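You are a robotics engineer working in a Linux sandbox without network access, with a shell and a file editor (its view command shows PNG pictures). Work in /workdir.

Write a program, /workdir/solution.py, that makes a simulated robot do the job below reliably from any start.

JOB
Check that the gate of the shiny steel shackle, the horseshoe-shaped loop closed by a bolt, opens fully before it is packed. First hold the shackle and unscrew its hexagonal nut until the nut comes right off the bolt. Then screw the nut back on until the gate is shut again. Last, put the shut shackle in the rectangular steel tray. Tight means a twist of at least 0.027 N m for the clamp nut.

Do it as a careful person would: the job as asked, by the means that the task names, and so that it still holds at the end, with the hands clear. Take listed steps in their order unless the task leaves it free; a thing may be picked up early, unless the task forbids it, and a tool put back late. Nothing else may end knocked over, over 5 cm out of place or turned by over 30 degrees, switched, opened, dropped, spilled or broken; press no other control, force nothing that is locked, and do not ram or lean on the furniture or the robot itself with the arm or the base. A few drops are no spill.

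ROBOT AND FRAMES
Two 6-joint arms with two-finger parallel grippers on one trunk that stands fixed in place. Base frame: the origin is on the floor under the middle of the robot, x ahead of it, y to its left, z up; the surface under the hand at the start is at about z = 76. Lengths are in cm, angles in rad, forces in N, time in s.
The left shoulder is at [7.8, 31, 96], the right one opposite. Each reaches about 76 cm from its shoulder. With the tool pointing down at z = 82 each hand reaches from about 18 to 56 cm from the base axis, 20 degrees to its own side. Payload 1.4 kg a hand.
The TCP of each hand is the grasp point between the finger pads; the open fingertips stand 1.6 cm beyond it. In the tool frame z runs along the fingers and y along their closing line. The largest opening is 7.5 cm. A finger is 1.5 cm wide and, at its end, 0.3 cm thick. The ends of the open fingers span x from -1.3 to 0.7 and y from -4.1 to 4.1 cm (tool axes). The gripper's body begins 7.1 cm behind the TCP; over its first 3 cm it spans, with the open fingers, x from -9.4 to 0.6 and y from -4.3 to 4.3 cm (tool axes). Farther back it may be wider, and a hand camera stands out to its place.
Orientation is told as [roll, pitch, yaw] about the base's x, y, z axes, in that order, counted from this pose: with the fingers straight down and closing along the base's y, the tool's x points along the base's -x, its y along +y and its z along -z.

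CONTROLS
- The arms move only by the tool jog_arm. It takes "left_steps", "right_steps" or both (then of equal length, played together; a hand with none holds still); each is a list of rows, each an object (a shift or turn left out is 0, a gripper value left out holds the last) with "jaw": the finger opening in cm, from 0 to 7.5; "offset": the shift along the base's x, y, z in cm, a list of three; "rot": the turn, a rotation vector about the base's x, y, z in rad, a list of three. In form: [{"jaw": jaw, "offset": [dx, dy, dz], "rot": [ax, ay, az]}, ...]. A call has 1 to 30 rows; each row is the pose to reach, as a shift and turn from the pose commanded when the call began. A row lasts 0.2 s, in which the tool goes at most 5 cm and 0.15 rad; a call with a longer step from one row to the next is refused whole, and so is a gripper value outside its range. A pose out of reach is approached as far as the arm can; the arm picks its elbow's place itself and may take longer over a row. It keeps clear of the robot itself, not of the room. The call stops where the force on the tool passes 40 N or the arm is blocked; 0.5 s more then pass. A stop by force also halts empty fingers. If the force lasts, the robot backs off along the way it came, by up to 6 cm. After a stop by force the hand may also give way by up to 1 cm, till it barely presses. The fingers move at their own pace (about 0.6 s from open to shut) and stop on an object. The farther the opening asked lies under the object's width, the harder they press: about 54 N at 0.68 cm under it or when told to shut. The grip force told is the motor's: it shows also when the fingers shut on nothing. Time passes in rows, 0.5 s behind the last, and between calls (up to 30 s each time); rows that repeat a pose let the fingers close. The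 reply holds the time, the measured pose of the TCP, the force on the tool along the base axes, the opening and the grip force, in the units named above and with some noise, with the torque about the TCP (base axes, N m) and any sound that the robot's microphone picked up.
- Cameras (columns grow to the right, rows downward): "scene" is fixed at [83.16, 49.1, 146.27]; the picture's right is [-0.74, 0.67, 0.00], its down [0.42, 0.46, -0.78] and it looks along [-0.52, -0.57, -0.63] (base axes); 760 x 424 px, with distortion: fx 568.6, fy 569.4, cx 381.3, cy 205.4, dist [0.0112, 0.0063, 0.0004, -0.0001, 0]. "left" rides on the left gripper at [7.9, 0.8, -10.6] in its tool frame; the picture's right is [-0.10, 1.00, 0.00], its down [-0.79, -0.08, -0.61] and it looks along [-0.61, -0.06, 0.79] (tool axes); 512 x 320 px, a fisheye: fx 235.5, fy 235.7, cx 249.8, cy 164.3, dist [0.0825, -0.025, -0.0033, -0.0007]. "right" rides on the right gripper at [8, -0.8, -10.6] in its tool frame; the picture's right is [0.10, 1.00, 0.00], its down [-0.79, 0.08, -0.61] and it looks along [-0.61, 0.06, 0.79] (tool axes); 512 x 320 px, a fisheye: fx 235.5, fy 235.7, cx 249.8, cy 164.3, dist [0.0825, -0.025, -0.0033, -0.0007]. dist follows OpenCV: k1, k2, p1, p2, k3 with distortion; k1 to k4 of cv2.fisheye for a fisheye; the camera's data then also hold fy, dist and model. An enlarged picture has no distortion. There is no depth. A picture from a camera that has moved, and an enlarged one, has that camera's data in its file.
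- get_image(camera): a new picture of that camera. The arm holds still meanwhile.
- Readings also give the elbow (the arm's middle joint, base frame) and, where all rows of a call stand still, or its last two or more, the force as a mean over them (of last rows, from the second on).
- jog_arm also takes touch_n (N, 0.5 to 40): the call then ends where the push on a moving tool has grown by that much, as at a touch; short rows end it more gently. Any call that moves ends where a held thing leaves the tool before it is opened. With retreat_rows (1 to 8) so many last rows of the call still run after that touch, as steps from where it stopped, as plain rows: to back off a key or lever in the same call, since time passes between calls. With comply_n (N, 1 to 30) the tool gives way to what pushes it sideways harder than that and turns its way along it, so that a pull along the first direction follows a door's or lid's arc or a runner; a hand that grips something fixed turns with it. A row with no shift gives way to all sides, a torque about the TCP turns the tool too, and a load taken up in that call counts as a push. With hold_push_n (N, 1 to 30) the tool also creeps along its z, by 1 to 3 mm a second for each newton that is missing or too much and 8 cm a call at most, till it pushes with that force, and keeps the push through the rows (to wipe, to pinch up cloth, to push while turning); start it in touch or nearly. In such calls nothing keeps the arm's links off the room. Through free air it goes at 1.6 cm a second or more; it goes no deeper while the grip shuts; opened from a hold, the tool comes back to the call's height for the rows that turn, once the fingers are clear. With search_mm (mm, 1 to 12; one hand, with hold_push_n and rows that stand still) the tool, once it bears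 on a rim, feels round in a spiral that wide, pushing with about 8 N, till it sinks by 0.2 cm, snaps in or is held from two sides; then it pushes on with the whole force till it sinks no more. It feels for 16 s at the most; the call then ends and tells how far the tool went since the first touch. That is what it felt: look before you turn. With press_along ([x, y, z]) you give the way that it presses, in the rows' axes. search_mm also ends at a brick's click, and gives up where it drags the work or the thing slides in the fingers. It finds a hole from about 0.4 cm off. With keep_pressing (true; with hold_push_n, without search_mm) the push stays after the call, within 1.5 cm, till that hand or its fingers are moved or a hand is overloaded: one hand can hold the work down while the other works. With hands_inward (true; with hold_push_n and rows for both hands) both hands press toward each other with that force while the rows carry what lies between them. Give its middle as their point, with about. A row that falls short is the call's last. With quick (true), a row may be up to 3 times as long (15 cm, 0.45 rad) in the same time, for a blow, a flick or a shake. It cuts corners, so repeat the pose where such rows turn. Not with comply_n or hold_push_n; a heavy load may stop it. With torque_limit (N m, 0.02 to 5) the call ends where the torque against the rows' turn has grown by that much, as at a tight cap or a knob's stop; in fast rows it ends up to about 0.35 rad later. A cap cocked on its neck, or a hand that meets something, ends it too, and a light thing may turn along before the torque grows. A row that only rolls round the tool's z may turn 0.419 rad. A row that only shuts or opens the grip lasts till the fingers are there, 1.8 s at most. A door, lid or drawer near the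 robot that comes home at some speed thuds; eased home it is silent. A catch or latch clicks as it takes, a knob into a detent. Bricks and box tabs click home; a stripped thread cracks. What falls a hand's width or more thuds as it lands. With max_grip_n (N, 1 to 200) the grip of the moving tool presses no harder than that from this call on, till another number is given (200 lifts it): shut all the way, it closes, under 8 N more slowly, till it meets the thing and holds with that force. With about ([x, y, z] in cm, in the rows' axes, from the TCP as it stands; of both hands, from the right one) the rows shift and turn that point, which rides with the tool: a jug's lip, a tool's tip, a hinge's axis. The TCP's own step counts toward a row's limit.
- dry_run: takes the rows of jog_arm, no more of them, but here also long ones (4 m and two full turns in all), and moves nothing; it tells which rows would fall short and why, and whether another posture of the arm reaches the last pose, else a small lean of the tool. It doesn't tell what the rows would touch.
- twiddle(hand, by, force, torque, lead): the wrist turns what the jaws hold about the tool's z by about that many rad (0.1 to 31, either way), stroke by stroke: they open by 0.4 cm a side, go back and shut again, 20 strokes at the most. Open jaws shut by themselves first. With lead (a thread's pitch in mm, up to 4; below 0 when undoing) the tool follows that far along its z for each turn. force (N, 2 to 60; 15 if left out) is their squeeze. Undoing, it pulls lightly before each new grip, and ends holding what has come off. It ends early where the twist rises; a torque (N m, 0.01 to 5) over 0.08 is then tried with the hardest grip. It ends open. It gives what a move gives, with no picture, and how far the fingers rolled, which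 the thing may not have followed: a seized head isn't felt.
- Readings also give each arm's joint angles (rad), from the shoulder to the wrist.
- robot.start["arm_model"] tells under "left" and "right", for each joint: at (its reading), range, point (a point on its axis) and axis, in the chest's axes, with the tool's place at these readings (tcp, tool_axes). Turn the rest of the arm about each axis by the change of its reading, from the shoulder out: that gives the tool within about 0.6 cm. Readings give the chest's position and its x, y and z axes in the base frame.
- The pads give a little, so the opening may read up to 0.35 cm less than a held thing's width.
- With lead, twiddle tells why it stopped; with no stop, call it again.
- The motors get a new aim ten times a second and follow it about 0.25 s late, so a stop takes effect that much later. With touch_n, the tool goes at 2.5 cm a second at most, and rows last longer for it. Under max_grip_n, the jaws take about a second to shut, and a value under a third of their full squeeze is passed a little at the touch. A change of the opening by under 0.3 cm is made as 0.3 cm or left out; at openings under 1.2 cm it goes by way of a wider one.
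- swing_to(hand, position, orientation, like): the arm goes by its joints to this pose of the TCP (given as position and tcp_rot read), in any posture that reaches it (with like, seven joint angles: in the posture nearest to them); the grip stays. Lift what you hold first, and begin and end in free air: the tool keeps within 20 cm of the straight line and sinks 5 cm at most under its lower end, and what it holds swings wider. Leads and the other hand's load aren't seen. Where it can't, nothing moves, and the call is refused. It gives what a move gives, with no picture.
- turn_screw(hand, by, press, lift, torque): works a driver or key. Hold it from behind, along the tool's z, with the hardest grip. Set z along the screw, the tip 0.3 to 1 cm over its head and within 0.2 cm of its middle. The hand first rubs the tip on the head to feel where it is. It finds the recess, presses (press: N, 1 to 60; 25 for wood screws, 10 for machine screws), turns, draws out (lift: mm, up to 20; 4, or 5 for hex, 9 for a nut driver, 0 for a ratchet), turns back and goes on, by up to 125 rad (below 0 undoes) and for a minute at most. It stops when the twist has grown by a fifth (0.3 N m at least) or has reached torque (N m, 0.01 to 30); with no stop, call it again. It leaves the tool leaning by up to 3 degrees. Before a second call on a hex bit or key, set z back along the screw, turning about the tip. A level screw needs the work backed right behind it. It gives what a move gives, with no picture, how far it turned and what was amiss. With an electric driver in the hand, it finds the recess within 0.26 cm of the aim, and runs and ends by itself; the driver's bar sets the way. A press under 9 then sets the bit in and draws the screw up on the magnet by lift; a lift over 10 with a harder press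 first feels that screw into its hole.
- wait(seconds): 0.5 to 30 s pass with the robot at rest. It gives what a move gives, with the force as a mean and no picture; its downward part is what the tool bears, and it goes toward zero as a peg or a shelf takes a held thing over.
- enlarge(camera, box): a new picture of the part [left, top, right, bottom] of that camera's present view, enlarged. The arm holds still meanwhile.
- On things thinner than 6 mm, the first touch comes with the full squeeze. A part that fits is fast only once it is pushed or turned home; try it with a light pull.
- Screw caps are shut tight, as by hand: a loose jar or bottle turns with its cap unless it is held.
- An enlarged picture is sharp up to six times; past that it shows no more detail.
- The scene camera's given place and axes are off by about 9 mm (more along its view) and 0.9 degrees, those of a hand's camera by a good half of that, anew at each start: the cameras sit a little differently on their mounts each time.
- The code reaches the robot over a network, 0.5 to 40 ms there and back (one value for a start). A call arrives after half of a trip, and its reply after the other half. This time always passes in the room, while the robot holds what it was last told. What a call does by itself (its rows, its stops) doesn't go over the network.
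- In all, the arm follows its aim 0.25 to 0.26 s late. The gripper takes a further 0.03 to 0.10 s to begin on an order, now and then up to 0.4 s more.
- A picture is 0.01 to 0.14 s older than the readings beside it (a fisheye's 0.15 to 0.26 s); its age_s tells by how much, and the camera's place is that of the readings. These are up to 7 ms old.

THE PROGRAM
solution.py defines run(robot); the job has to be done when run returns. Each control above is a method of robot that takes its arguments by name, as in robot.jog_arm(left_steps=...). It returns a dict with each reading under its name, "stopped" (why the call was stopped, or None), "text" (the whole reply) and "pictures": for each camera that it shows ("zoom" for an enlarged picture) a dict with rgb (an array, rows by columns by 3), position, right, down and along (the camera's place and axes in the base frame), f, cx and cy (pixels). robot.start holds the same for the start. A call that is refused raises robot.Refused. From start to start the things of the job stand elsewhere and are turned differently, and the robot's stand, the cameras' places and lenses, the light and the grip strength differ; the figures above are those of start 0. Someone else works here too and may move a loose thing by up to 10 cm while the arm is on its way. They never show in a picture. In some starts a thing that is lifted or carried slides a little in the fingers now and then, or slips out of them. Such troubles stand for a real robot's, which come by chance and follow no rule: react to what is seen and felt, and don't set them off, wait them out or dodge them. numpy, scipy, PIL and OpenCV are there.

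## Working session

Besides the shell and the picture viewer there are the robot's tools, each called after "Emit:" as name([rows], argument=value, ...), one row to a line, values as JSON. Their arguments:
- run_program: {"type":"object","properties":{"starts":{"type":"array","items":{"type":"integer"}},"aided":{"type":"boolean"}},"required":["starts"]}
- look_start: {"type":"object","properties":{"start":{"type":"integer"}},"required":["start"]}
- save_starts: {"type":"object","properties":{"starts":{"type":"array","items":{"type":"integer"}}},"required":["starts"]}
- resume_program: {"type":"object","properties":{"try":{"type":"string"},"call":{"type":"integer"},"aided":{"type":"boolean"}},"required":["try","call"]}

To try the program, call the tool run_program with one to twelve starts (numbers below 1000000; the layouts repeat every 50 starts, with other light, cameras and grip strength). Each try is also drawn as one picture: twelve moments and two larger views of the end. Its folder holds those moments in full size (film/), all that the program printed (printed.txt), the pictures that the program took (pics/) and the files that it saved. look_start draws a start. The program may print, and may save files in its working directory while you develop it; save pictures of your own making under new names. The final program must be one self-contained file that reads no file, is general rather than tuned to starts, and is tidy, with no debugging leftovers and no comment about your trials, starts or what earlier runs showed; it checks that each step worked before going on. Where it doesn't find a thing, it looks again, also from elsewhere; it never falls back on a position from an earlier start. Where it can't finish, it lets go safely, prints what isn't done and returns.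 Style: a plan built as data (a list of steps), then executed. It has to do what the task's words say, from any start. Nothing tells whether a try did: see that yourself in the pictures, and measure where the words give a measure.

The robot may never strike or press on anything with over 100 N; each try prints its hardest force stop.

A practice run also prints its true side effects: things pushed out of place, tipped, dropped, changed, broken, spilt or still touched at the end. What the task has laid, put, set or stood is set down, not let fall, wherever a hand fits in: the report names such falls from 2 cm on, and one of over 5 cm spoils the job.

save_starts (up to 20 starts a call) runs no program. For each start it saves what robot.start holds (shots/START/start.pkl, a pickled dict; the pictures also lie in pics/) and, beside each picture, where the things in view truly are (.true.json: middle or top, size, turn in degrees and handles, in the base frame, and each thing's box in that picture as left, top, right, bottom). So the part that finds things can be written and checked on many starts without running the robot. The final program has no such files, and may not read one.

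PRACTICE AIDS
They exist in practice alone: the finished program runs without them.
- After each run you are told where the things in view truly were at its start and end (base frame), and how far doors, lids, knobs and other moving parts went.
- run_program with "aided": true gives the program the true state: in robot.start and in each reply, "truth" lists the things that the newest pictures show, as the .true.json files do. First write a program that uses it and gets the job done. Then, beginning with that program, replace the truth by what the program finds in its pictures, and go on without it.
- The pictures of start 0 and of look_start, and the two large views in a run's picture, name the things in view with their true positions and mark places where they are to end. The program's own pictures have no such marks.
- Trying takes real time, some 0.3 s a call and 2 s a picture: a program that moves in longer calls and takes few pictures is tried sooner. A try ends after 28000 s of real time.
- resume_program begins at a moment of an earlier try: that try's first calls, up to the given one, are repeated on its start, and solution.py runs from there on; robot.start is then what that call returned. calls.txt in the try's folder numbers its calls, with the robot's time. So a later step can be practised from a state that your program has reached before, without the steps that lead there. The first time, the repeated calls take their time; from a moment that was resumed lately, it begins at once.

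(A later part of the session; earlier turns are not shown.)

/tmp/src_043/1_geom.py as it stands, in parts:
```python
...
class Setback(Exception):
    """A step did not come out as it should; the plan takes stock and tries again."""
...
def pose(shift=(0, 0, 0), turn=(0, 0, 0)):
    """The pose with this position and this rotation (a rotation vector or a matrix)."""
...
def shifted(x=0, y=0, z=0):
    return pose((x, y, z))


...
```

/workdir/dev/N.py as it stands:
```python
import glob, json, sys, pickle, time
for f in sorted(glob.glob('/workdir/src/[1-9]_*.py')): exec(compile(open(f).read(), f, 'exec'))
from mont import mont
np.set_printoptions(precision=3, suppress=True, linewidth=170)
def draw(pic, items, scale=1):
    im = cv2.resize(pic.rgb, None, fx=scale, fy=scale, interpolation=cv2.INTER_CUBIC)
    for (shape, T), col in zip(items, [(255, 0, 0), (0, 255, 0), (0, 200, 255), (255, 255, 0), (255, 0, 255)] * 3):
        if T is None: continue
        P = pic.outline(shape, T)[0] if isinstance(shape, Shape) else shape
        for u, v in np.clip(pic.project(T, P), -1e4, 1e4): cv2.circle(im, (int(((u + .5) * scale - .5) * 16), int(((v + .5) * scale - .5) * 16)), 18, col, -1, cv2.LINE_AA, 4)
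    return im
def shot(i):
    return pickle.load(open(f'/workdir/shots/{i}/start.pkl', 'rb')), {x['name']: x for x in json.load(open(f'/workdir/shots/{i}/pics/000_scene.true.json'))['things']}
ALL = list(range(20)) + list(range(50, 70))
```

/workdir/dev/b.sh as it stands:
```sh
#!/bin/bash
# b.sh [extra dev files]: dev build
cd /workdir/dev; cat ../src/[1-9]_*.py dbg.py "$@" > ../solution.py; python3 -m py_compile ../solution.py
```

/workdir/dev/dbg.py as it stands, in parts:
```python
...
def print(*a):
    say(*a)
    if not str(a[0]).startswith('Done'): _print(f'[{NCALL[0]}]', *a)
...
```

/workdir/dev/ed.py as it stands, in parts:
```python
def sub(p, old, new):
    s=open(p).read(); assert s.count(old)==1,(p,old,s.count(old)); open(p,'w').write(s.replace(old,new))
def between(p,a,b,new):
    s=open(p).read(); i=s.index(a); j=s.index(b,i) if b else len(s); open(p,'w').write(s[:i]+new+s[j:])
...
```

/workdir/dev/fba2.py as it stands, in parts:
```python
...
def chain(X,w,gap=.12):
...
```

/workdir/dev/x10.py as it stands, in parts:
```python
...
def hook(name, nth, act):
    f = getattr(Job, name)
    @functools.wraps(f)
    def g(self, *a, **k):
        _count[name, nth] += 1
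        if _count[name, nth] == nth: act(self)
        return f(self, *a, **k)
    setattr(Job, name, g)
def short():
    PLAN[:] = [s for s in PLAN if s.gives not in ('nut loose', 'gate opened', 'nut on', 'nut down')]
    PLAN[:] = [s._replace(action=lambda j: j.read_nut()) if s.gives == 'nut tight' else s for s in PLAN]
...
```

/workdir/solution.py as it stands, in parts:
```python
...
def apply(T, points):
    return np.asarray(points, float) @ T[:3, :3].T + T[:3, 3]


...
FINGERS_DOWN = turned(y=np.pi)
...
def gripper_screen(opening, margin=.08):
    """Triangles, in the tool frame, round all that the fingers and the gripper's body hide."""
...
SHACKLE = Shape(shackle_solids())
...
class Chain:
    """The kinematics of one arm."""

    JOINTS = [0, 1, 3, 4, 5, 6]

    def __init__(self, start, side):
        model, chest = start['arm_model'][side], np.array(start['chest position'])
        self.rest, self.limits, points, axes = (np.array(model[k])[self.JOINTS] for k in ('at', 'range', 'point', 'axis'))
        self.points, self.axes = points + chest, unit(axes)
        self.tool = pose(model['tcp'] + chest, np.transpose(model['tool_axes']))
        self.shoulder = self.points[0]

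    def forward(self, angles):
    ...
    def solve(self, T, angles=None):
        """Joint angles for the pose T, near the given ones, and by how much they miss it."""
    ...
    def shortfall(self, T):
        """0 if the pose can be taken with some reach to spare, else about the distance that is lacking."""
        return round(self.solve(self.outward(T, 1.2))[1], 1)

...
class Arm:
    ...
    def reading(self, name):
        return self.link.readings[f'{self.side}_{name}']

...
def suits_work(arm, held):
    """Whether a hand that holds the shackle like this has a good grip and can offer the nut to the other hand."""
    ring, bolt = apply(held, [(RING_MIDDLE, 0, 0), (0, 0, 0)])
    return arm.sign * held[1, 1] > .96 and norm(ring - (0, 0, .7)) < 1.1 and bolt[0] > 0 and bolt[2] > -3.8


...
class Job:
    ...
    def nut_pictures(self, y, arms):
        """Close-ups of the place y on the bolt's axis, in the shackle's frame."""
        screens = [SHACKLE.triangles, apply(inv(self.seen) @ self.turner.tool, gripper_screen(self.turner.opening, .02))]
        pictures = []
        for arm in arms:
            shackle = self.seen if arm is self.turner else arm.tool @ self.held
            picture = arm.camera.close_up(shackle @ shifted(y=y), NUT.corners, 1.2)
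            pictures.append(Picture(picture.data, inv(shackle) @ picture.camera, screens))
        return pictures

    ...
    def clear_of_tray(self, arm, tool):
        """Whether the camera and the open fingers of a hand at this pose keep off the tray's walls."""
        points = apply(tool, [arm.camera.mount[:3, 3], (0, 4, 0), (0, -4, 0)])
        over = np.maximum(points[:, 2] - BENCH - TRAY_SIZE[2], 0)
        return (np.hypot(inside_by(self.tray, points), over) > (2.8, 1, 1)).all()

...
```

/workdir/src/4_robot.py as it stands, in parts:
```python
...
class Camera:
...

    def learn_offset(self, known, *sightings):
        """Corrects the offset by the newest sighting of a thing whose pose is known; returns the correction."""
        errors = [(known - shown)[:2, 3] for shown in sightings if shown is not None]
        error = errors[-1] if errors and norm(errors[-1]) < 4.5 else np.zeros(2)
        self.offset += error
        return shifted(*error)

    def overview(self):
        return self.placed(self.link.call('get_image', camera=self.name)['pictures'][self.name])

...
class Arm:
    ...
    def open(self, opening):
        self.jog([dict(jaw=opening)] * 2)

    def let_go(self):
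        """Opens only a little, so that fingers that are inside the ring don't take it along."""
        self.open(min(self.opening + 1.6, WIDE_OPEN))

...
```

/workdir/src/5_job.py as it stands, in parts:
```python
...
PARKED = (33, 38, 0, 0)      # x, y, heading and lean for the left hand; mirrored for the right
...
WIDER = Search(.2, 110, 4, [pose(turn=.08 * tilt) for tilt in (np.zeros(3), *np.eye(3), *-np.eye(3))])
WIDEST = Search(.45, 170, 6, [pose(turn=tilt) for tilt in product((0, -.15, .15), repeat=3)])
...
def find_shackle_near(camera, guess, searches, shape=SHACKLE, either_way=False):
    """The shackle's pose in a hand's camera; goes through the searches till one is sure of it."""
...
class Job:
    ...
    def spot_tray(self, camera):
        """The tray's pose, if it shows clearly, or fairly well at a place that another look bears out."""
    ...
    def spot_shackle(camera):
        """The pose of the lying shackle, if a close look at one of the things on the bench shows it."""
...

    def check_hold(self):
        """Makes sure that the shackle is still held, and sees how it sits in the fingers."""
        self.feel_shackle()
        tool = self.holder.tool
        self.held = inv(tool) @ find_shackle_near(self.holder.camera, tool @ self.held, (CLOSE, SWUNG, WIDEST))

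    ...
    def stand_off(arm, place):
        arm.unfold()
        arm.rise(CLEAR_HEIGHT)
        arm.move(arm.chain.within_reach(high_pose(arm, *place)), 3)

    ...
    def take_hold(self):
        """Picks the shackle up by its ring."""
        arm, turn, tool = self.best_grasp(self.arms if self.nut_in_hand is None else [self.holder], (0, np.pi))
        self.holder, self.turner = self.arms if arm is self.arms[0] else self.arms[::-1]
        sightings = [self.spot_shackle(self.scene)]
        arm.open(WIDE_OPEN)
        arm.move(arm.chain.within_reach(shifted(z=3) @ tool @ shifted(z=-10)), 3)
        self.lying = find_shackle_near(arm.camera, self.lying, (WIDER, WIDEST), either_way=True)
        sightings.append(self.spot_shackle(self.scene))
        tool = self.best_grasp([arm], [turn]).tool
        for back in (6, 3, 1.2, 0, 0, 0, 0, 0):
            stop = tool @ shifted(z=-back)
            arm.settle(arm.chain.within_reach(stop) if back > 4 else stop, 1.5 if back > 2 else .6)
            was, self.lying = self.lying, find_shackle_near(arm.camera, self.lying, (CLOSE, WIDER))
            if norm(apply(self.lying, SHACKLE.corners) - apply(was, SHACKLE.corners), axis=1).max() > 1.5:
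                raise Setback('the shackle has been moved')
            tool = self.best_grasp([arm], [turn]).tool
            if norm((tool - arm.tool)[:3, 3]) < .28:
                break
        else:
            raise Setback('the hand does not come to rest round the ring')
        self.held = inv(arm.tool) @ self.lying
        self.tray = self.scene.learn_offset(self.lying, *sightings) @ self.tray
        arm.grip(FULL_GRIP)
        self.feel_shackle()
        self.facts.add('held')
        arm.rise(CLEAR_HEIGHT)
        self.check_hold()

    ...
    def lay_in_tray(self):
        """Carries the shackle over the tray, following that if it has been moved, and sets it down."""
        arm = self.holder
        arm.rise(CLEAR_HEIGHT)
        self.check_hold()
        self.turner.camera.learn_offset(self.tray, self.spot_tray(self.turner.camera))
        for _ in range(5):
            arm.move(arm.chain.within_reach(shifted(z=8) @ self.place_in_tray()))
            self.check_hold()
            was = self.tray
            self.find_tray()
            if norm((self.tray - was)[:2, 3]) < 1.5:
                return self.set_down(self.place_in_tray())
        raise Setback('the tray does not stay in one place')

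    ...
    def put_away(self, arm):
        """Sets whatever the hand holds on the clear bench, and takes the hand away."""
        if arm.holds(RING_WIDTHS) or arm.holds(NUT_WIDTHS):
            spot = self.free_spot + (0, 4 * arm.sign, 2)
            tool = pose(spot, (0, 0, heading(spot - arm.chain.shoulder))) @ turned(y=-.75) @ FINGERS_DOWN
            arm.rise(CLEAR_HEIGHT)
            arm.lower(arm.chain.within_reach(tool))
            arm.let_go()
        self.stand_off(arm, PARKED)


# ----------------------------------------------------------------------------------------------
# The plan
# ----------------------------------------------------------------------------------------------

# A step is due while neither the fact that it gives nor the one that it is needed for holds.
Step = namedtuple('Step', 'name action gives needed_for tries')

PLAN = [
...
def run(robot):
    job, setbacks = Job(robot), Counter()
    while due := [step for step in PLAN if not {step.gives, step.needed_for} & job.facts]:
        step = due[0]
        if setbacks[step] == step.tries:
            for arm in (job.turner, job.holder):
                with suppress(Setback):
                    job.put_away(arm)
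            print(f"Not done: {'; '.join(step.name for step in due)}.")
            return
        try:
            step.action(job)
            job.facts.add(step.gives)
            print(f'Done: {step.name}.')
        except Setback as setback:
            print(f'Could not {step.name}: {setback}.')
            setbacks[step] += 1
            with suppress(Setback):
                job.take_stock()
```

```bash
cd /workdir/dev; cp -r ../src /tmp/src_045; cat ed.py; cat x7.py; cat x10.py; cat x11.py; python3 - <<'E'
from ed import *
between(R,'    def learn_offset','    def overview','''    def learn_offset(self, known, shown, limit):
        """Corrects the offset by a sighting of a thing whose pose is known, and returns the correction.

        An error over the limit is put down to the thing having been moved."""
        error = np.zeros(2) if shown is None else (known - shown)[:2, 3]
        error *= norm(error) < limit
        self.offset += error
        return shifted(*error)

''')
sub(J,'''        sightings = [self.spot_shackle(self.scene)]
''','''        earlier = self.spot_shackle(self.scene)
''')
sub(J,'''        self.lying = find_shackle_near(arm.camera, self.lying, (WIDER, WIDEST), either_way=True)
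        sightings.append(self.spot_shackle(self.scene))
''','''        self.lying = self.shackle_under(arm)
        now = self.spot_shackle(self.scene)
''')
sub(J,'''        self.tray = self.scene.learn_offset(self.lying, *sightings) @ self.tray
''','''        correction = self.scene.learn_offset(self.lying, *((earlier, 4.5) if now is None else (now, 12)))
        if self.tray is self.glimpses['scene']:
            self.tray = self.glimpses['scene'] = correction @ self.tray
''')
sub(J,'''learn_offset(self.tray, self.spot_tray(self.turner.camera))''','''learn_offset(self.tray, self.spot_tray(self.turner.camera), 4.5)''')
sub(J,'''    def check_hold(self):
''','''    def shackle_under(self, arm):
        """The pose of the lying shackle, as the hand that has come for it sees it."""
        with suppress(Setback):
            return find_shackle_near(arm.camera, self.lying, (WIDER, WIDEST), either_way=True)
        if (found := self.spot_shackle(arm.camera)) is None:
            raise Setback('the shackle is no longer where it was')
        return found

    def check_hold(self):
''')
E
diff -r /tmp/src_045 ../src
```

```text
def sub(p, old, new):
    s=open(p).read(); assert s.count(old)==1,(p,old,s.count(old)); open(p,'w').write(s.replace(old,new))
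def between(p,a,b,new):
    s=open(p).read(); i=s.index(a); j=s.index(b,i) if b else len(s); open(p,'w').write(s[:i]+new+s[j:])
G,M,V,R,J=('/workdir/src/'+f for f in ('1_geom.py','2_models.py','3_vision.py','4_robot.py','5_job.py'))
D='/workdir/dev/dbg.py'
PLAN = [s for s in PLAN if s.gives not in ('nut loose', 'gate opened', 'nut on', 'nut down')]
PLAN = [s._replace(action=lambda j: None) if s.gives == 'nut tight' else s for s in PLAN]
# forced troubles, chosen by the try's folder name
import os
def _loosen(j, n=3, rows=3):
    h = j.holder; say('TROUBLE loosen', n)
    h.jog([dict(jaw=0)] * 2, max_grip_n=n); h.jog([dict()] * rows); h.jog([dict(jaw=0)] * 2, max_grip_n=200)
def _drop(j): say('TROUBLE drop'); j.holder.open(7.4); j.holder.jog([dict()] * 3); j.holder.grip(200)
def _dropnut(j): say('TROUBLE drop nut'); j.turner.open(3); j.turner.jog([dict()] * 3); j.turner.grip(30)
_count = Counter()
def hook(name, nth, act):
    f = getattr(Job, name)
    @functools.wraps(f)
    def g(self, *a, **k):
        _count[name, nth] += 1
        if _count[name, nth] == nth: act(self)
        return f(self, *a, **k)
    setattr(Job, name, g)
def short():
    PLAN[:] = [s for s in PLAN if s.gives not in ('nut loose', 'gate opened', 'nut on', 'nut down')]
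    PLAN[:] = [s._replace(action=lambda j: j.read_nut()) if s.gives == 'nut tight' else s for s in PLAN]
K = int(os.getcwd().split('start')[-1])
def _swing(j): _loosen(j, 1)
T_ = {200: ('grip_nut', 1, _swing), 201: ('read_nut', 3, _swing), 202: ('slip_nut_on', 1, _swing), 203: ('check_hold', 1, _drop), 204: ('sight', 2, _drop),
      205: ('roll', 3, _drop), 206: ('slip_nut_on', 1, _drop), 207: ('place_in_tray', 2, _drop), 208: ('read_nut', 16, _drop), 210: ('slip_nut_on', 1, _dropnut),
      211: ('place_in_tray', 1, _swing), 212: ('sight', 3, _drop)}
hook(*T_[K])
if K in (203, 204, 207, 211, 212): short()
diff -r /tmp/src_045/4_robot.py ../src/4_robot.py
43,46c43,48
<     def learn_offset(self, known, *sightings):
<         """Corrects the offset by the newest sighting of a thing whose pose is known; returns the correction."""
<         errors = [(known - shown)[:2, 3] for shown in sightings if shown is not None]
<         error = errors[-1] if errors and norm(errors[-1]) < 4.5 else np.zeros(2)
---
>     def learn_offset(self, known, shown, limit):
>         """Corrects the offset by a sighting of a thing whose pose is known, and returns the correction.
> 
>         An error over the limit is put down to the thing having been moved."""
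>         error = np.zeros(2) if shown is None else (known - shown)[:2, 3]
>         error *= norm(error) < limit
diff -r /tmp/src_045/5_job.py ../src/5_job.py
136a137,144
>     def shackle_under(self, arm):
>         """The pose of the lying shackle, as the hand that has come for it sees it."""
>         with suppress(Setback):
>             return find_shackle_near(arm.camera, self.lying, (WIDER, WIDEST), either_way=True)
>         if (found := self.spot_shackle(arm.camera)) is None:
>             raise Setback('the shackle is no longer where it was')
>         return found
> 
336c344
<         sightings = [self.spot_shackle(self.scene)]
---
>         earlier = self.spot_shackle(self.scene)
339,340c347,348
<         self.lying = find_shackle_near(arm.camera, self.lying, (WIDER, WIDEST), either_way=True)
<         sightings.append(self.spot_shackle(self.scene))
---
>         self.lying = self.shackle_under(arm)
>         now = self.spot_shackle(self.scene)
354c362,364
<         self.tray = self.scene.learn_offset(self.lying, *sightings) @ self.tray
---
>         correction = self.scene.learn_offset(self.lying, *((earlier, 4.5) if now is None else (now, 12)))
>         if self.tray is self.glimpses['scene']:
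>             self.tray = self.glimpses['scene'] = correction @ self.tray
498c508
<         self.turner.camera.learn_offset(self.tray, self.spot_tray(self.turner.camera))
---
>         self.turner.camera.learn_offset(self.tray, self.spot_tray(self.turner.camera), 4.5)
```

```bash
cd /workdir/dev; cat > x13.py <<'E'
def _tilt(v):
    def f(j): j.scene.mount = j.scene.mount @ pose(turn=v)
    return f
T_ = {206: ('slip_nut_on', 1, _drop), 207: ('place_in_tray', 2, _drop), 211: ('place_in_tray', 1, _swing),
      213: ('look_round', 1, _tilt((.07, 0, 0))), 214: ('look_round', 1, _tilt((-.07, 0, 0))), 215: ('look_round', 1, _tilt((0, .08, 0))), 161: ('look_round', 1, _tilt((0, 0, 0)))}
hook(*T_[K])
if K != 206: short()
E
./b.sh x10.py x13.py
```

```text
(no output)
```

Emit:
run_program(starts=[161,206,207,211,213,214,215])

```text
start 161: the program ran to its end; ended at 110 s after 84 calls; force stops 0; side effects: none; picture: runs/046_start161/film.png
truly, at the start (base frame, cm): gate clamp middle [64.1, 9.7, 77.4], turned 0.0 degrees; steel tray middle [45.6, -8.8, 78.0], turned 107.0 degrees; rusty plate middle [54.0, -37.3, 76.1], turned -135.0 degrees
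truly, at the end (base frame, cm): gate clamp middle [45.6, -11.0, 77.8], turned -49.0 degrees; steel tray middle [45.6, -8.8, 78.0], turned 107.0 degrees; rusty plate middle [54.0, -37.3, 76.1], turned -135.0 degrees; polish tin middle [29.0, -62.9, 77.4], turned -135.0 degrees; clamp nut middle [41.7, -9.9, 78.0], turned -49.0 degrees; scrap plate middle [60.4, -30.9, 76.1], turned -135.0 degrees; wax tin middle [35.7, -71.1, 77.7], turned -135.0 degrees; cement flake middle [65.5, -44.2, 76.2], turned -32.0 degrees; cement flake middle [66.8, -42.1, 76.1], turned -5.0 degrees; angle iron middle [66.5, -25.3, 77.7], turned 126.0 degrees; gear wheel middle [56.0, -65.9, 80.0], turned -135.0 degrees; cement flake middle [67.3, -51.0, 76.2], turned -10.0 degrees; stone chip middle [71.2, -39.6, 76.4], turned -112.0 degrees
[84] real 197 cpu 35

start 206: the program ran to its end; ended at 822 s after 568 calls; force stops 0; side effects: gate clamp/cap is still touched; picture: runs/046_start206/film.png
truly, at the start (base frame, cm): gate clamp middle [60.6, 13.2, 77.4], turned 0.0 degrees; steel tray middle [39.7, -10.5, 78.0], turned -2.0 degrees; rusty plate middle [50.4, -33.8, 76.1], turned -135.0 degrees; clamp nut middle [57.3, 11.0, 77.6], turned 0.0 degrees; scrap plate middle [56.9, -27.4, 76.1], turned -135.0 degrees; angle iron middle [62.9, -21.8, 77.7], turned 126.0 degrees
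truly, at the end (base frame, cm): gate clamp middle [59.8, 18.5, 77.4], turned -11.0 degrees; steel tray middle [39.7, -10.5, 78.0], turned -2.0 degrees; clamp nut middle [41.5, -22.1, 94.4], turned -122.0 degrees; rusty plate middle [50.4, -33.8, 76.1], turned -135.0 degrees; scrap plate middle [56.9, -27.4, 76.1], turned -135.0 degrees; angle iron middle [62.9, -21.8, 77.7], turned 126.0 degrees; stone chip middle [66.5, -19.8, 76.8], turned -104.0 degrees; cement flake middle [54.1, -44.1, 76.2], turned -16.0 degrees; cement flake middle [66.6, -31.3, 76.2], turned -46.0 degrees; stone chip middle [68.1, -16.4, 76.7], turned -78.0 degrees; cement flake middle [63.3, -38.6, 76.1], turned -5.0 degrees; stone chip middle [69.0, -22.8, 76.5], turned -125.0 degrees; cement flake middle [61.9, -40.7, 76.2], turned -32.0 degrees; stone chip middle [71.0, -20.2, 76.3], turned -29.0 degrees; stone chip middle [67.6, -36.1, 76.4], turned -112.0 degrees; stone chip middle [70.7, -16.7, 76.4], turned -62.0 degrees
truly, parts that move: pliers handle turns from 0 (shut) to 32 (open) degrees: 0 at the start, 0 to 0 on the way, 0 at the end
[178] Could not start the nut on the thread again: the shackle is not between the fingers.
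[225] Could not bring the free hand to the nut: the shackle has to be taken anew.
[268] Could not bring the free hand to the nut: the shackle has to be taken anew.
[312] Could not bring the free hand to the nut: the shackle has to be taken anew.
[355] Could not bring the free hand to the nut: the shackle has to be taken anew.
[397] Could not bring the free hand to the nut: the shackle has to be taken anew.
[441] Could not bring the free hand to the nut: the shackle has to be taken anew.
[483] Could not bring the free hand to the nut: the shackle has to be taken anew.
[527] Could not bring the free hand to the nut: the shackle has to be taken anew.
[568] Not done: bring the free hand to the nut; start the nut on the thread again; screw the nut down; tighten the nut; lay the shackle in the tray; see that it lies in the tray.
[568] real 1314 cpu 167

start 207: the program ran to its end; ended at 187 s after 137 calls; force stops 0; side effects: none; picture: runs/046_start207/film.png
truly, at the start (base frame, cm): gate clamp middle [53.5, 6.1, 77.4], turned 0.0 degrees; steel tray middle [35.4, -13.1, 78.0], turned -84.0 degrees; rusty plate middle [43.4, -40.9, 76.1], turned -135.0 degrees; scrap plate middle [49.8, -34.4, 76.1], turned -135.0 degrees; angle iron middle [55.9, -28.8, 77.7], turned 126.0 degrees; stone chip middle [59.4, -26.8, 76.8], turned -104.0 degrees; stone chip middle [61.0, -23.5, 76.7], turned -78.0 degrees; stone chip middle [63.7, -23.8, 76.4], turned -62.0 degrees; stone chip middle [62.0, -29.8, 76.5], turned -125.0 degrees; stone chip middle [67.3, -18.6, 76.3], turned -170.0 degrees; stone chip middle [65.0, -31.7, 76.4], turned -41.0 degrees
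truly, at the end (base frame, cm): gate clamp middle [35.5, -13.0, 77.8], turned -57.0 degrees; steel tray middle [35.4, -13.1, 78.0], turned -84.0 degrees; rusty plate middle [43.4, -40.9, 76.1], turned -135.0 degrees; scrap plate middle [49.8, -34.4, 76.1], turned -135.0 degrees; angle iron middle [55.9, -28.8, 77.7], turned 126.0 degrees; cement flake middle [54.9, -47.8, 76.2], turned -32.0 degrees; clamp nut middle [31.9, -11.4, 78.0], turned -57.0 degrees; stone chip middle [60.6, -43.2, 76.4], turned -112.0 degrees; stone chip middle [59.4, -26.8, 76.8], turned -104.0 degrees; stone chip middle [62.0, -29.8, 76.5], turned -125.0 degrees; cement flake middle [59.3, -52.7, 76.2], turned -24.0 degrees; stone chip middle [61.0, -23.5, 76.7], turned -78.0 degrees; stone chip middle [64.9, -37.8, 76.4], turned -121.0 degrees; stone chip middle [64.3, -43.6, 76.4], turned -36.0 degrees; polish tin middle [18.4, -66.5, 77.4], turned -135.0 degrees; gear wheel middle [45.3, -69.5, 80.0], turned -135.0 degrees
[81] Could not lay the shackle in the tray: the shackle is not between the fingers.
[137] real 297 cpu 63

start 211: the program ran to its end; ended at 118 s after 83 calls; force stops 0; side effects: none; picture: runs/046_start211/film.png
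truly, at the start (base frame, cm): gate clamp middle [64.1, 9.7, 77.4], turned 0.0 degrees; steel tray middle [45.6, -8.8, 78.0], turned 107.0 degrees; rusty plate middle [54.0, -37.3, 76.1], turned -135.0 degrees; clamp nut middle [60.8, 7.5, 77.6], turned 0.0 degrees; scrap plate middle [60.4, -30.9, 76.1], turned -135.0 degrees; angle iron middle [66.5, -25.3, 77.7], turned 126.0 degrees
truly, at the end (base frame, cm): gate clamp middle [44.7, -7.0, 77.8], turned -66.0 degrees; steel tray middle [45.6, -8.8, 78.0], turned 107.0 degrees; rusty plate middle [54.0, -37.3, 76.1], turned -135.0 degrees; polish tin middle [29.0, -62.9, 77.4], turned -135.0 degrees; cement flake middle [57.6, -47.6, 76.2], turned -16.0 degrees; scrap plate middle [60.4, -30.9, 76.1], turned -135.0 degrees; cement flake middle [61.4, -52.8, 76.1], turned 26.0 degrees; cement flake middle [63.2, -49.6, 76.2], turned 3.0 degrees; wax tin middle [35.7, -71.1, 77.7], turned -135.0 degrees; clamp nut middle [41.4, -4.8, 78.0], turned -66.0 degrees; cement flake middle [65.5, -44.2, 76.2], turned -32.0 degrees; cement flake middle [66.8, -42.1, 76.1], turned -5.0 degrees; angle iron middle [66.5, -25.3, 77.7], turned 126.0 degrees; gear wheel middle [56.0, -65.9, 80.0], turned -135.0 degrees; cement flake middle [64.1, -53.6, 76.2], turned -102.0 degrees; wire end middle [67.0, -47.8, 76.1], turned -92.0 degrees
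[83] real 200 cpu 41

start 213: the program ran to its end; ended at 116 s after 83 calls; force stops 0; side effects: none; picture: runs/046_start213/film.png
truly, at the start (base frame, cm): gate clamp middle [53.5, 6.1, 77.4], turned 0.0 degrees; steel tray middle [33.8, -17.7, 78.0], turned -101.0 degrees; clamp nut middle [50.2, 3.9, 77.6], turned 0.0 degrees; angle iron middle [55.9, -28.8, 77.7], turned 126.0 degrees; scrap plate middle [49.8, -34.4, 76.1], turned -135.0 degrees; rusty plate middle [43.4, -40.9, 76.1], turned -135.0 degrees; stone chip middle [59.4, -26.8, 76.8], turned -104.0 degrees; stone chip middle [61.0, -23.5, 76.7], turned -78.0 degrees; stone chip middle [63.7, -23.8, 76.4], turned -62.0 degrees; stone chip middle [62.0, -29.8, 76.5], turned -125.0 degrees; stone chip middle [63.9, -27.3, 76.3], turned -29.0 degrees; cement flake middle [59.6, -38.4, 76.2], turned -46.0 degrees
truly, at the end (base frame, cm): gate clamp middle [32.3, -17.9, 77.8], turned -62.0 degrees; steel tray middle [33.8, -17.7, 78.0], turned -101.0 degrees; rusty plate middle [43.4, -40.9, 76.1], turned -135.0 degrees; scrap plate middle [49.8, -34.4, 76.1], turned -135.0 degrees; cement flake middle [47.0, -51.2, 76.2], turned -16.0 degrees; clamp nut middle [28.8, -16.0, 78.0], turned -62.0 degrees; angle iron middle [55.9, -28.8, 77.7], turned 126.0 degrees; cement flake middle [54.9, -47.8, 76.2], turned -32.0 degrees; cement flake middle [56.2, -45.6, 76.1], turned -5.0 degrees; cement flake middle [52.6, -53.2, 76.2], turned 3.0 degrees; cement flake middle [50.8, -56.4, 76.1], turned 26.0 degrees; cement flake middle [57.9, -47.6, 76.2], turned -115.0 degrees; cement flake middle [59.6, -38.4, 76.2], turned -46.0 degrees; wire end middle [56.4, -51.3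, 76.1], turned -92.0 degrees; cement flake middle [53.5, -57.2, 76.2], turned -102.0 degrees; stone chip middle [60.6, -43.2, 76.4], turned -112.0 degrees
[83] real 205 cpu 40

start 214: the program ran to its end; ended at 230 s after 147 calls; force stops 0; side effects: none; picture: runs/046_start214/film.png
truly, at the start (base frame, cm): gate clamp middle [57.1, 9.6, 77.4], turned 0.0 degrees; steel tray middle [34.4, -14.9, 78.0], turned -156.0 degrees; clamp nut middle [53.8, 7.5, 77.6], turned 0.0 degrees; rusty plate middle [46.9, -37.3, 76.1], turned -135.0 degrees; scrap plate middle [53.3, -30.9, 76.1], turned -135.0 degrees; angle iron middle [59.4, -25.3, 77.7], turned 126.0 degrees; stone chip middle [63.0, -23.3, 76.8], turned -104.0 degrees; stone chip middle [64.6, -19.9, 76.7], turned -78.0 degrees; stone chip middle [65.5, -26.3, 76.5], turned -125.0 degrees
truly, at the end (base frame, cm): gate clamp middle [33.9, -16.6, 77.8], turned -58.0 degrees; steel tray middle [34.4, -14.9, 78.0], turned -156.0 degrees; rusty plate middle [46.9, -37.3, 76.1], turned -135.0 degrees; clamp nut middle [30.3, -15.0, 78.0], turned -58.0 degrees; scrap plate middle [53.3, -30.9, 76.1], turned -135.0 degrees; polish tin middle [21.9, -62.9, 77.4], turned -135.0 degrees; angle iron middle [59.4, -25.3, 77.7], turned 126.0 degrees; gear wheel middle [48.9, -65.9, 80.0], turned -135.0 degrees; stone chip middle [64.1, -39.6, 76.4], turned -112.0 degrees; wax tin middle [28.7, -71.1, 77.7], turned -135.0 degrees; cement flake middle [64.2, -46.4, 76.2], turned -57.0 degrees; stone chip middle [63.0, -23.3, 76.8], turned -104.0 degrees; stone chip middle [65.5, -26.3, 76.5], turned -125.0 degrees; stone chip middle [67.8, -40.1, 76.4], turned -36.0 degrees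; stone chip middle [68.4, -34.3, 76.4], turned -121.0 degrees; cement flake middle [66.5, -49.5, 76.2], turned -105.0 degrees
[28] Could not take hold of the shackle: the shackle is no longer where it was.
[74] Could not bring the free hand to the nut: the shackle has to be taken anew.
[147] real 377 cpu 94

start 215: the program ran to its end; ended at 114 s after 79 calls; force stops 0; side effects: none; picture: runs/046_start215/film.png
truly, at the start (base frame, cm): gate clamp middle [53.5, 13.2, 77.4], turned 0.0 degrees; steel tray middle [36.2, -9.9, 78.0], turned -133.0 degrees; clamp nut middle [50.2, 11.0, 77.6], turned 0.0 degrees; rusty plate middle [43.4, -33.8, 76.1], turned -135.0 degrees; scrap plate middle [49.8, -27.4, 76.1], turned -135.0 degrees; angle iron middle [55.8, -21.8, 77.7], turned 126.0 degrees; stone chip middle [59.4, -19.8, 76.8], turned -104.0 degrees; stone chip middle [61.0, -16.4, 76.7], turned -78.0 degrees; stone chip middle [62.0, -22.8, 76.5], turned -125.0 degrees; cement flake middle [59.6, -31.3, 76.2], turned -46.0 degrees; cement flake middle [47.0, -44.1, 76.2], turned -16.0 degrees; cement flake middle [56.2, -38.6, 76.1], turned -5.0 degrees; cement flake middle [54.9, -40.7, 76.2], turned -32.0 degrees; stone chip middle [60.5, -36.1, 76.4], turned -112.0 degrees; stone chip middle [64.9, -30.7, 76.4], turned -121.0 degrees; cement flake middle [57.9, -40.6, 76.2], turned -115.0 degrees
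truly, at the end (base frame, cm): gate clamp middle [36.3, -10.2, 77.8], turned -51.0 degrees; steel tray middle [36.2, -9.9, 78.0], turned -133.0 degrees; rusty plate middle [43.4, -33.8, 76.1], turned -135.0 degrees; cement flake middle [47.0, -44.1, 76.2], turned -16.0 degrees; cement flake middle [50.8, -49.3, 76.1], turned 26.0 degrees; cement flake middle [52.6, -46.1, 76.2], turned 3.0 degrees; scrap plate middle [49.8, -27.4, 76.1], turned -135.0 degrees; cement flake middle [54.9, -40.7, 76.2], turned -32.0 degrees; cement flake middle [56.2, -38.6, 76.1], turned -5.0 degrees; cement flake middle [53.5, -50.1, 76.2], turned -102.0 degrees; gear wheel middle [45.3, -62.4, 80.0], turned -135.0 degrees; wire end middle [56.4, -44.2, 76.1], turned -92.0 degrees; polish tin middle [18.4, -59.4, 77.4], turned -135.0 degrees; cement flake middle [57.9, -40.6, 76.2], turned -115.0 degrees; cement flake middle [56.7, -47.4, 76.2], turned -10.0 degrees; angle iron middle [55.8, -21.8, 77.7], turned 126.0 degrees
[79] real 203 cpu 44
```

```bash
cd /workdir; sed -n '/TROUBLE/,$p' runs/046_start206/log.txt | head -50 | cut -c1-190; echo ...; tail -14 runs/046_start206/log.txt | cut -c1-220; tail -32 runs/046_start206/calls.txt | cut -c1-120
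```

```text
[175 266.1] TROUBLE drop
[178 270.3] Could not start the nut on the thread again: the shackle is not between the fingers.
[183 284.8] STEP find the tray
[184 284.8]   #64 TRAY scene 0.89 [ 39.949 -10.511  76.      0.013   0.047   3.103]
[184 284.8] Done: find the tray.
[184 284.8] STEP find the shackle
[186 284.8]   #65 find_shackle/look_round/spot_shackle 120 0.73 d [ 2.136  0.584 -0.398 -2.847  1.231 -0.02 ]
[186 284.8] Done: find the shackle.
[186 284.8] STEP take hold of the shackle
[188 284.8]   #66 take_hold/spot_shackle 120 0.73 d [ 2.12   0.582 -0.425 -2.847  1.231 -0.019]
[191 298.2]   #67 take_hold/shackle_under 110 0.75 d [ 0.87  -0.234 -0.52   0.054  0.013  0.038]
[193 298.2]   #68 take_hold/spot_shackle 120 0.72 d [ 2.134  0.882 -0.404 -2.846  1.23  -0.02 ]
[197 306.9]   #69 take_hold 50 0.75 d [-0.384  0.243  0.15  -0.006 -0.006 -0.004]
[201 309.8]   #70 take_hold 50 0.73 d [ 0.035  0.075  0.016 -0.002  0.002  0.001]
[204 312.0]   #71 take_hold 50 0.74 d [-0.178 -0.14   0.035 -0.006  0.    -0.001]
[206 313.3]   #72 take_hold 50 0.75 d [0.137 0.21  0.009 0.002 0.001 0.004]
[209 317.7]   #73 take_hold/check_hold 50 0.77 d [-0.03  -0.097 -0.003  0.004  0.    -0.023]
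[209 317.7]   HELD [-0.114  0.005 -0.152 -3.121 -0.033  0.313] 5.6 59.0
[209 317.7] Done: take hold of the shackle.
[209 317.7] STEP bring the free hand to the nut
[210 317.7]   #74 bring_hands_together/check_hold 50 0.78 d [ 0.  0.  0. -0.  0.  0.]
[210 317.7]   HELD [-0.113  0.004 -0.15  -3.121 -0.033  0.312] 5.6 59.0
[223 338.5]   LOWER 8.0:-0.93/-1 6.5:0.11/1 5.0:0.10/0 4.0:0.06/1 3.4:0.19/-0 2.8:0.15/0 2.2:0.18/1 1.6:0.08/1 1.0:0.19/0 0.4:0.52/2 -0.2:1.02/3 -0.8:1.60/3
[225 344.6] Could not bring the free hand to the nut: the shackle has to be taken anew.
[228 350.4] STEP find the tray
[229 350.4]   #75 TRAY scene 0.89 [ 40.158 -10.969  76.      0.014   0.045   3.103]
[229 350.4] Done: find the tray.
[229 350.4] STEP find the shackle
[231 350.4]   #76 find_shackle/look_round/spot_shackle 120 0.70 d [ 2.783  1.449  0.028 -2.477  1.82  -0.012]
[231 350.4] Done: find the shackle.
[231 350.4] STEP take hold of the shackle
[233 350.4]   #77 take_hold/spot_shackle 120 0.69 d [ 2.785  1.748  0.029 -2.477  1.819 -0.013]
[236 364.4]   #78 take_hold/shackle_under 110 0.76 d [ 0.77  -0.098 -1.081  0.021  0.028  0.039]
[238 364.4]   #79 take_hold/spot_shackle 120 0.68 d [ 2.789  2.05   0.036 -2.478  1.819 -0.013]
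[241 371.9]   #80 take_hold 50 0.70 d [-0.253 -0.022  0.078 -0.003 -0.002 -0.003]
[244 374.1]   #81 take_hold 50 0.69 d [ 0.095  0.298 -0.064 -0.001  0.002  0.005]
[246 375.7]   #82 take_hold 50 0.67 d [-0.061 -0.036  0.059  0.004 -0.    -0.003]
[249 377.9]   #83 take_hold 50 0.67 d [-0.008  0.042  0.01  -0.    -0.001  0.002]
[252 382.1]   #84 take_hold/check_hold 50 0.73 d [-0.042 -0.003  0.073 -0.002  0.003 -0.015]
[252 382.1]   HELD [ 0.009  0.003 -0.01   3.14   0.018  0.004] 5.6 58.7
[252 382.1] Done: take hold of the shackle.
[252 382.1] STEP bring the free hand to the nut
[253 382.1]   #85 bring_hands_together/check_hold 50 0.74 d [ 0.     0.     0.001 -0.    -0.     0.   ]
[253 382.1]   HELD [ 0.01   0.002 -0.011  3.14   0.018  0.004] 5.6 58.7
[266 400.0]   LOWER 8.0:-0.39/-2 6.5:-0.04/-0 5.0:0.67/1 4.0:-0.14/0 3.4:0.20/-0 2.8:-0.13/-1 2.2:0.03/0 1.6:-0.21/-1 1.0:-0.03/-1 0.4:0.34/2 -0.2:0.91/3 -0.8:1.56/4
[268 405.7] Could not bring the free hand to the nut: the shackle has to be taken anew.
[271 411.4] STEP find the tray
[272 411.4]   #86 TRAY scene 0.89 [ 40.171 -11.569  76.      0.014   0.059   3.102]
[272 411.4] Done: find the tray.
[272 411.4] STEP find the shackle
...
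[538 778.7]   #155 take_hold/shackle_under 110 0.76 d [ 0.213 -0.091 -1.081  0.007  0.019  0.043]
[540 778.7]   #156 take_hold/spot_shackle 120 0.69 d [ 2.041  1.901 -0.01  -2.831  1.26  -0.015]
[543 786.2]   #157 take_hold 50 0.72 d [-0.136 -0.167  0.043 -0.001 -0.001 -0.005]
[546 788.4]   #158 take_hold 50 0.72 d [-0.026  0.143 -0.064 -0.001 -0.004 -0.003]
[548 789.9]   #159 take_hold 50 0.72 d [-0.061  0.041  0.101  0.002  0.005  0.005]
[550 791.4]   #160 take_hold 50 0.69 d [-0.033 -0.053  0.006  0.     0.001  0.001]
[553 795.5]   #161 take_hold/check_hold 50 0.73 d [-0.096 -0.016 -0.004  0.    -0.001 -0.001]
[553 795.5]   HELD [-0.083  0.003 -0.071  3.142  0.003 -0.003] 5.6 58.9
[553 795.5] Done: take hold of the shackle.
[554 798.2]    >> ['right hand out of reach, approached as far as the arm can: row 10 (row 10: the arm would meet the other arm; short by 0.7 cm and 0.017 rad)']
[554 798.2]   LOWER
[565 815.1]   LOWER 8.0:-0.16/-1 6.5:0.34/1 5.0:-0.14/0 4.0:0.08/-0 3.4:0.10/0 2.8:0.15/1 2.2:0.04/1 1.6:0.19/-0 1.0:0.70/0 0.4:1.30/5
[568 822.1] Not done: bring the free hand to the nut; start the nut on the thread again; screw the nut down; tighten the nut; lay the shackle in the tray; see that it lies in the tray.
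[568 822.1] real 1314 cpu 167
537 778.7 s jog_arm
538 778.7 s enlarge
539 779.9 s get_image
540 779.9 s enlarge
541 785.5 s jog_arm
542 786.2 s jog_arm
543 786.2 s enlarge
544 787.7 s jog_arm
545 788.4 s jog_arm
546 788.4 s enlarge
547 789.9 s jog_arm
548 789.9 s enlarge
549 791.4 s jog_arm
550 791.4 s enlarge
551 793.2 s jog_arm
552 795.5 s jog_arm
553 795.5 s enlarge
554 798.2 s jog_arm
555 799.4 s jog_arm
556 803.9 s jog_arm
557 804.6 s jog_arm
558 805.4 s jog_arm
559 806.8 s jog_arm
560 808.1 s jog_arm
561 809.4 s jog_arm
562 810.7 s jog_arm
563 812.0 s jog_arm
564 813.4 s jog_arm
565 815.1 s jog_arm
566 816.6 s jog_arm
567 818.8 s jog_arm
568 822.1 s jog_arm
```

View /workdir/runs/046_start206/film.png

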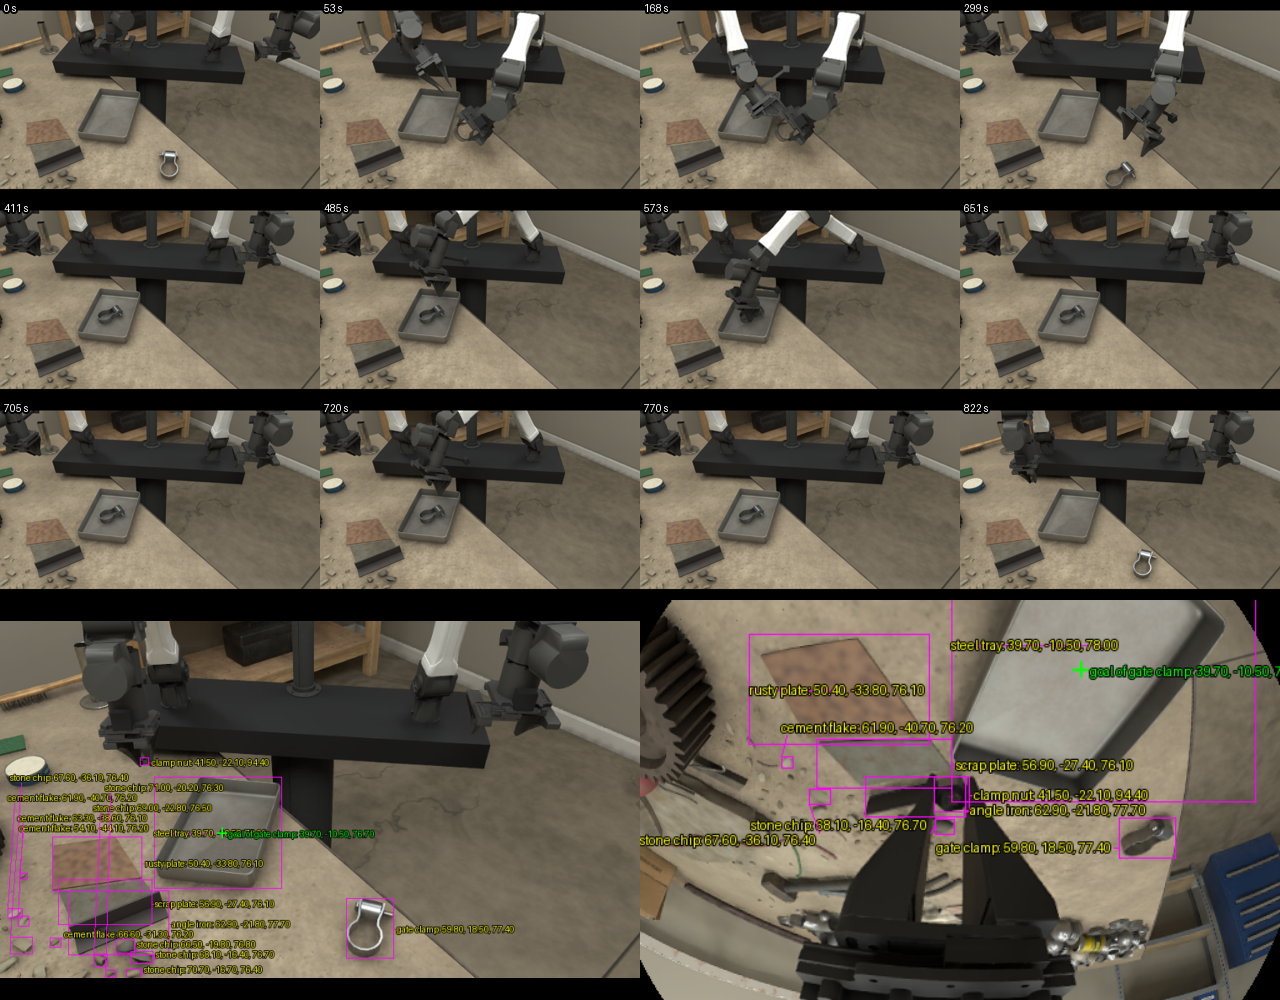

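```bash
cd /workdir/dev; python3 - <<'E'
from ed import *
sub(J,'''            arm.let_go()
        self.stand_off(arm, PARKED)
''','''            arm.let_go()
        self.stand_off(arm, PARKED)

    def give_up(self):
        """Empties the hands one after the other, so that neither is in the other's way."""
        with suppress(Setback):
            self.stand_off(self.turner, PARKED)
        for arm in (self.holder, self.turner):
            with suppress(Setback):
                self.put_away(arm)
''')
sub(J,'''            for arm in (job.turner, job.holder):
                with suppress(Setback):
                    job.put_away(arm)
''','''            job.give_up()
''')
E
cat ../src/[1-9]_*.py > /tmp/clean.py; python3 -m pyflakes /tmp/clean.py 2>&1 | head; awk 'length>120{print FILENAME": "FNR": "length": "$0}' ../src/*.py; python3 - <<'E'
import ast,re,collections
s=open('/tmp/clean.py').read(); t=ast.parse(s)
names=set()
for n in ast.walk(t):
    if isinstance(n,(ast.FunctionDef,ast.ClassDef)): names.add(n.name)
    if isinstance(n,ast.Name) and isinstance(n.ctx,ast.Store): names.add(n.id)
    if isinstance(n,ast.Attribute) and isinstance(n.ctx,ast.Store): names.add(n.attr)
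    if isinstance(n,ast.alias): names.add(n.asname or n.name)
    if isinstance(n,ast.arg): names.add(n.arg)
print([n for n in names if len(re.findall(r'\b'+n+r'\b',s))<2])
# unused locals / args
for f in ast.walk(t):
    if isinstance(f,ast.FunctionDef):
        st={n.id for n in ast.walk(f) if isinstance(n,ast.Name) and isinstance(n.ctx,ast.Store)}|{a.arg for a in f.args.args}
        ld={n.id for n in ast.walk(f) if isinstance(n,ast.Name) and isinstance(n.ctx,ast.Load)}
        u=st-ld-{'_'}
        if u: print(f.name,u)
E
python3 -c "
from N import *
m=shot(0)[0]['arm_model']
for s in m: print(s, np.array(m[s]['range']).T) if isinstance(m[s],dict) and 'range' in m[s] else None"
```

```text
python3.13: No module named pyflakes
../src/3_vision.py: 146: 121:             move = np.linalg.solve(slopes.T * weights @ slopes + np.diag(stiffness), slopes.T * weights @ offsets - pull)
../src/3_vision.py: 237: 122:         votes.append(sum(cv2.filter2D(field[..., k], -1, kernel[..., k], borderType=cv2.BORDER_CONSTANT) for k in (0, 1)))
../src/4_robot.py: 73: 122:         self.rest, self.limits, points, axes = (np.array(model[k])[self.JOINTS] for k in ('at', 'range', 'point', 'axis'))
../src/4_robot.py: 133: 125:         return pose(self.reading('position'), Rotation.from_euler('xyz', self.reading('tcp_rot')).as_matrix()) @ FINGERS_DOWN
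../src/5_job.py: 167: 121:         screens = [SHACKLE.triangles, apply(inv(self.seen) @ self.turner.tool, gripper_screen(self.turner.opening, .02))]
../src/5_job.py: 336: 124:             return arm.chain.shortfall(tool), not self.clear_of_tray(arm, tool), not suits_work(arm, inv(tool) @ self.lying)
../src/5_job.py: 437: 124:         for place in ((push - .25, roll, lean, -hook), (push - .25, roll, lean, hook), (push, roll, 0, hook), (push, roll)):
['run']
left [[-2.583 -1.536  0.     0.035 -1.536  0.035 -2.059]
 [ 3.019  2.059  0.     3.054  1.536  3.107  2.059]]
right [[-2.583 -1.536  0.     0.035 -1.536  0.035 -2.059]
 [ 3.019  2.059  0.     3.054  1.536  3.107  2.059]]
```

```bash
cd /workdir/dev; python3 - <<'E'
from ed import *
sub(V,'''            move = np.linalg.solve(slopes.T * weights @ slopes + np.diag(stiffness), slopes.T * weights @ offsets - pull)
''','''            weighted = slopes.T * weights
            move = np.linalg.solve(weighted @ slopes + np.diag(stiffness), weighted @ offsets - pull)
''')
sub(V,'''        votes.append(sum(cv2.filter2D(field[..., k], -1, kernel[..., k], borderType=cv2.BORDER_CONSTANT) for k in (0, 1)))
''','''        votes.append(sum(cv2.filter2D(field[..., k], -1, kernel[..., k], borderType=cv2.BORDER_CONSTANT)
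                         for k in (0, 1)))
''')
sub(R,'''        self.rest, self.limits, points, axes = (np.array(model[k])[self.JOINTS] for k in ('at', 'range', 'point', 'axis'))
''','''        self.rest, self.limits, points, axes = (np.array(model[key])[self.JOINTS]
                                                for key in ('at', 'range', 'point', 'axis'))
''')
sub(R,'''        return pose(self.reading('position'), Rotation.from_euler('xyz', self.reading('tcp_rot')).as_matrix()) @ FINGERS_DOWN
''','''        turn = Rotation.from_euler('xyz', self.reading('tcp_rot')).as_matrix()
        return pose(self.reading('position'), turn) @ FINGERS_DOWN
''')
sub(J,'''        screens = [SHACKLE.triangles, apply(inv(self.seen) @ self.turner.tool, gripper_screen(self.turner.opening, .02))]
''','''        fingers = apply(inv(self.seen) @ self.turner.tool, gripper_screen(self.turner.opening, .02))
''')
sub(J,'''inv(shackle) @ picture.camera, screens))''','''inv(shackle) @ picture.camera, [SHACKLE.triangles, fingers]))''')
sub(J,'''            return arm.chain.shortfall(tool), not self.clear_of_tray(arm, tool), not suits_work(arm, inv(tool) @ self.lying)
''','''            held = inv(tool) @ self.lying
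            return arm.chain.shortfall(tool), not self.clear_of_tray(arm, tool), not suits_work(arm, held)
''')
sub(J,'''        for place in ((push - .25, roll, lean, -hook), (push - .25, roll, lean, hook), (push, roll, 0, hook), (push, roll)):
''','''        for place in ((push - .25, roll, lean, -hook), (push - .25, roll, lean, hook),
                      (push, roll, 0, hook), (push, roll, 0, 0)):
''')
sub(R,'''    JOINTS = [0, 1, 3, 4, 5, 6]
''','''    JOINTS = [0, 1, 3, 4, 5, 6]  # those of the seven readings that belong to joints that turn
''')
E
cd ..; cat src/[1-9]_*.py > solution.py; python3 -m py_compile solution.py; awk 'length>120' solution.py; wc -l solution.py; grep -nE 'open\(|pickle|start[0-9]|trial|debug|truth' solution.py
```

```text
1320 solution.py
613:    def open(self, opening):
618:        self.open(min(self.opening + 1.6, WIDE_OPEN))
966:            self.turner.open(ROUND_NUT)
1009:                    arm.open(opening)
1041:        arm.open(WIDE_OPEN)
1096:            turner.open(ROUND_NUT)
1170:        self.turner.open(ROUND_NUT)
1222:        arm.open(WIDE_OPEN)
1254:                turner.open(ROUND_NUT)
```

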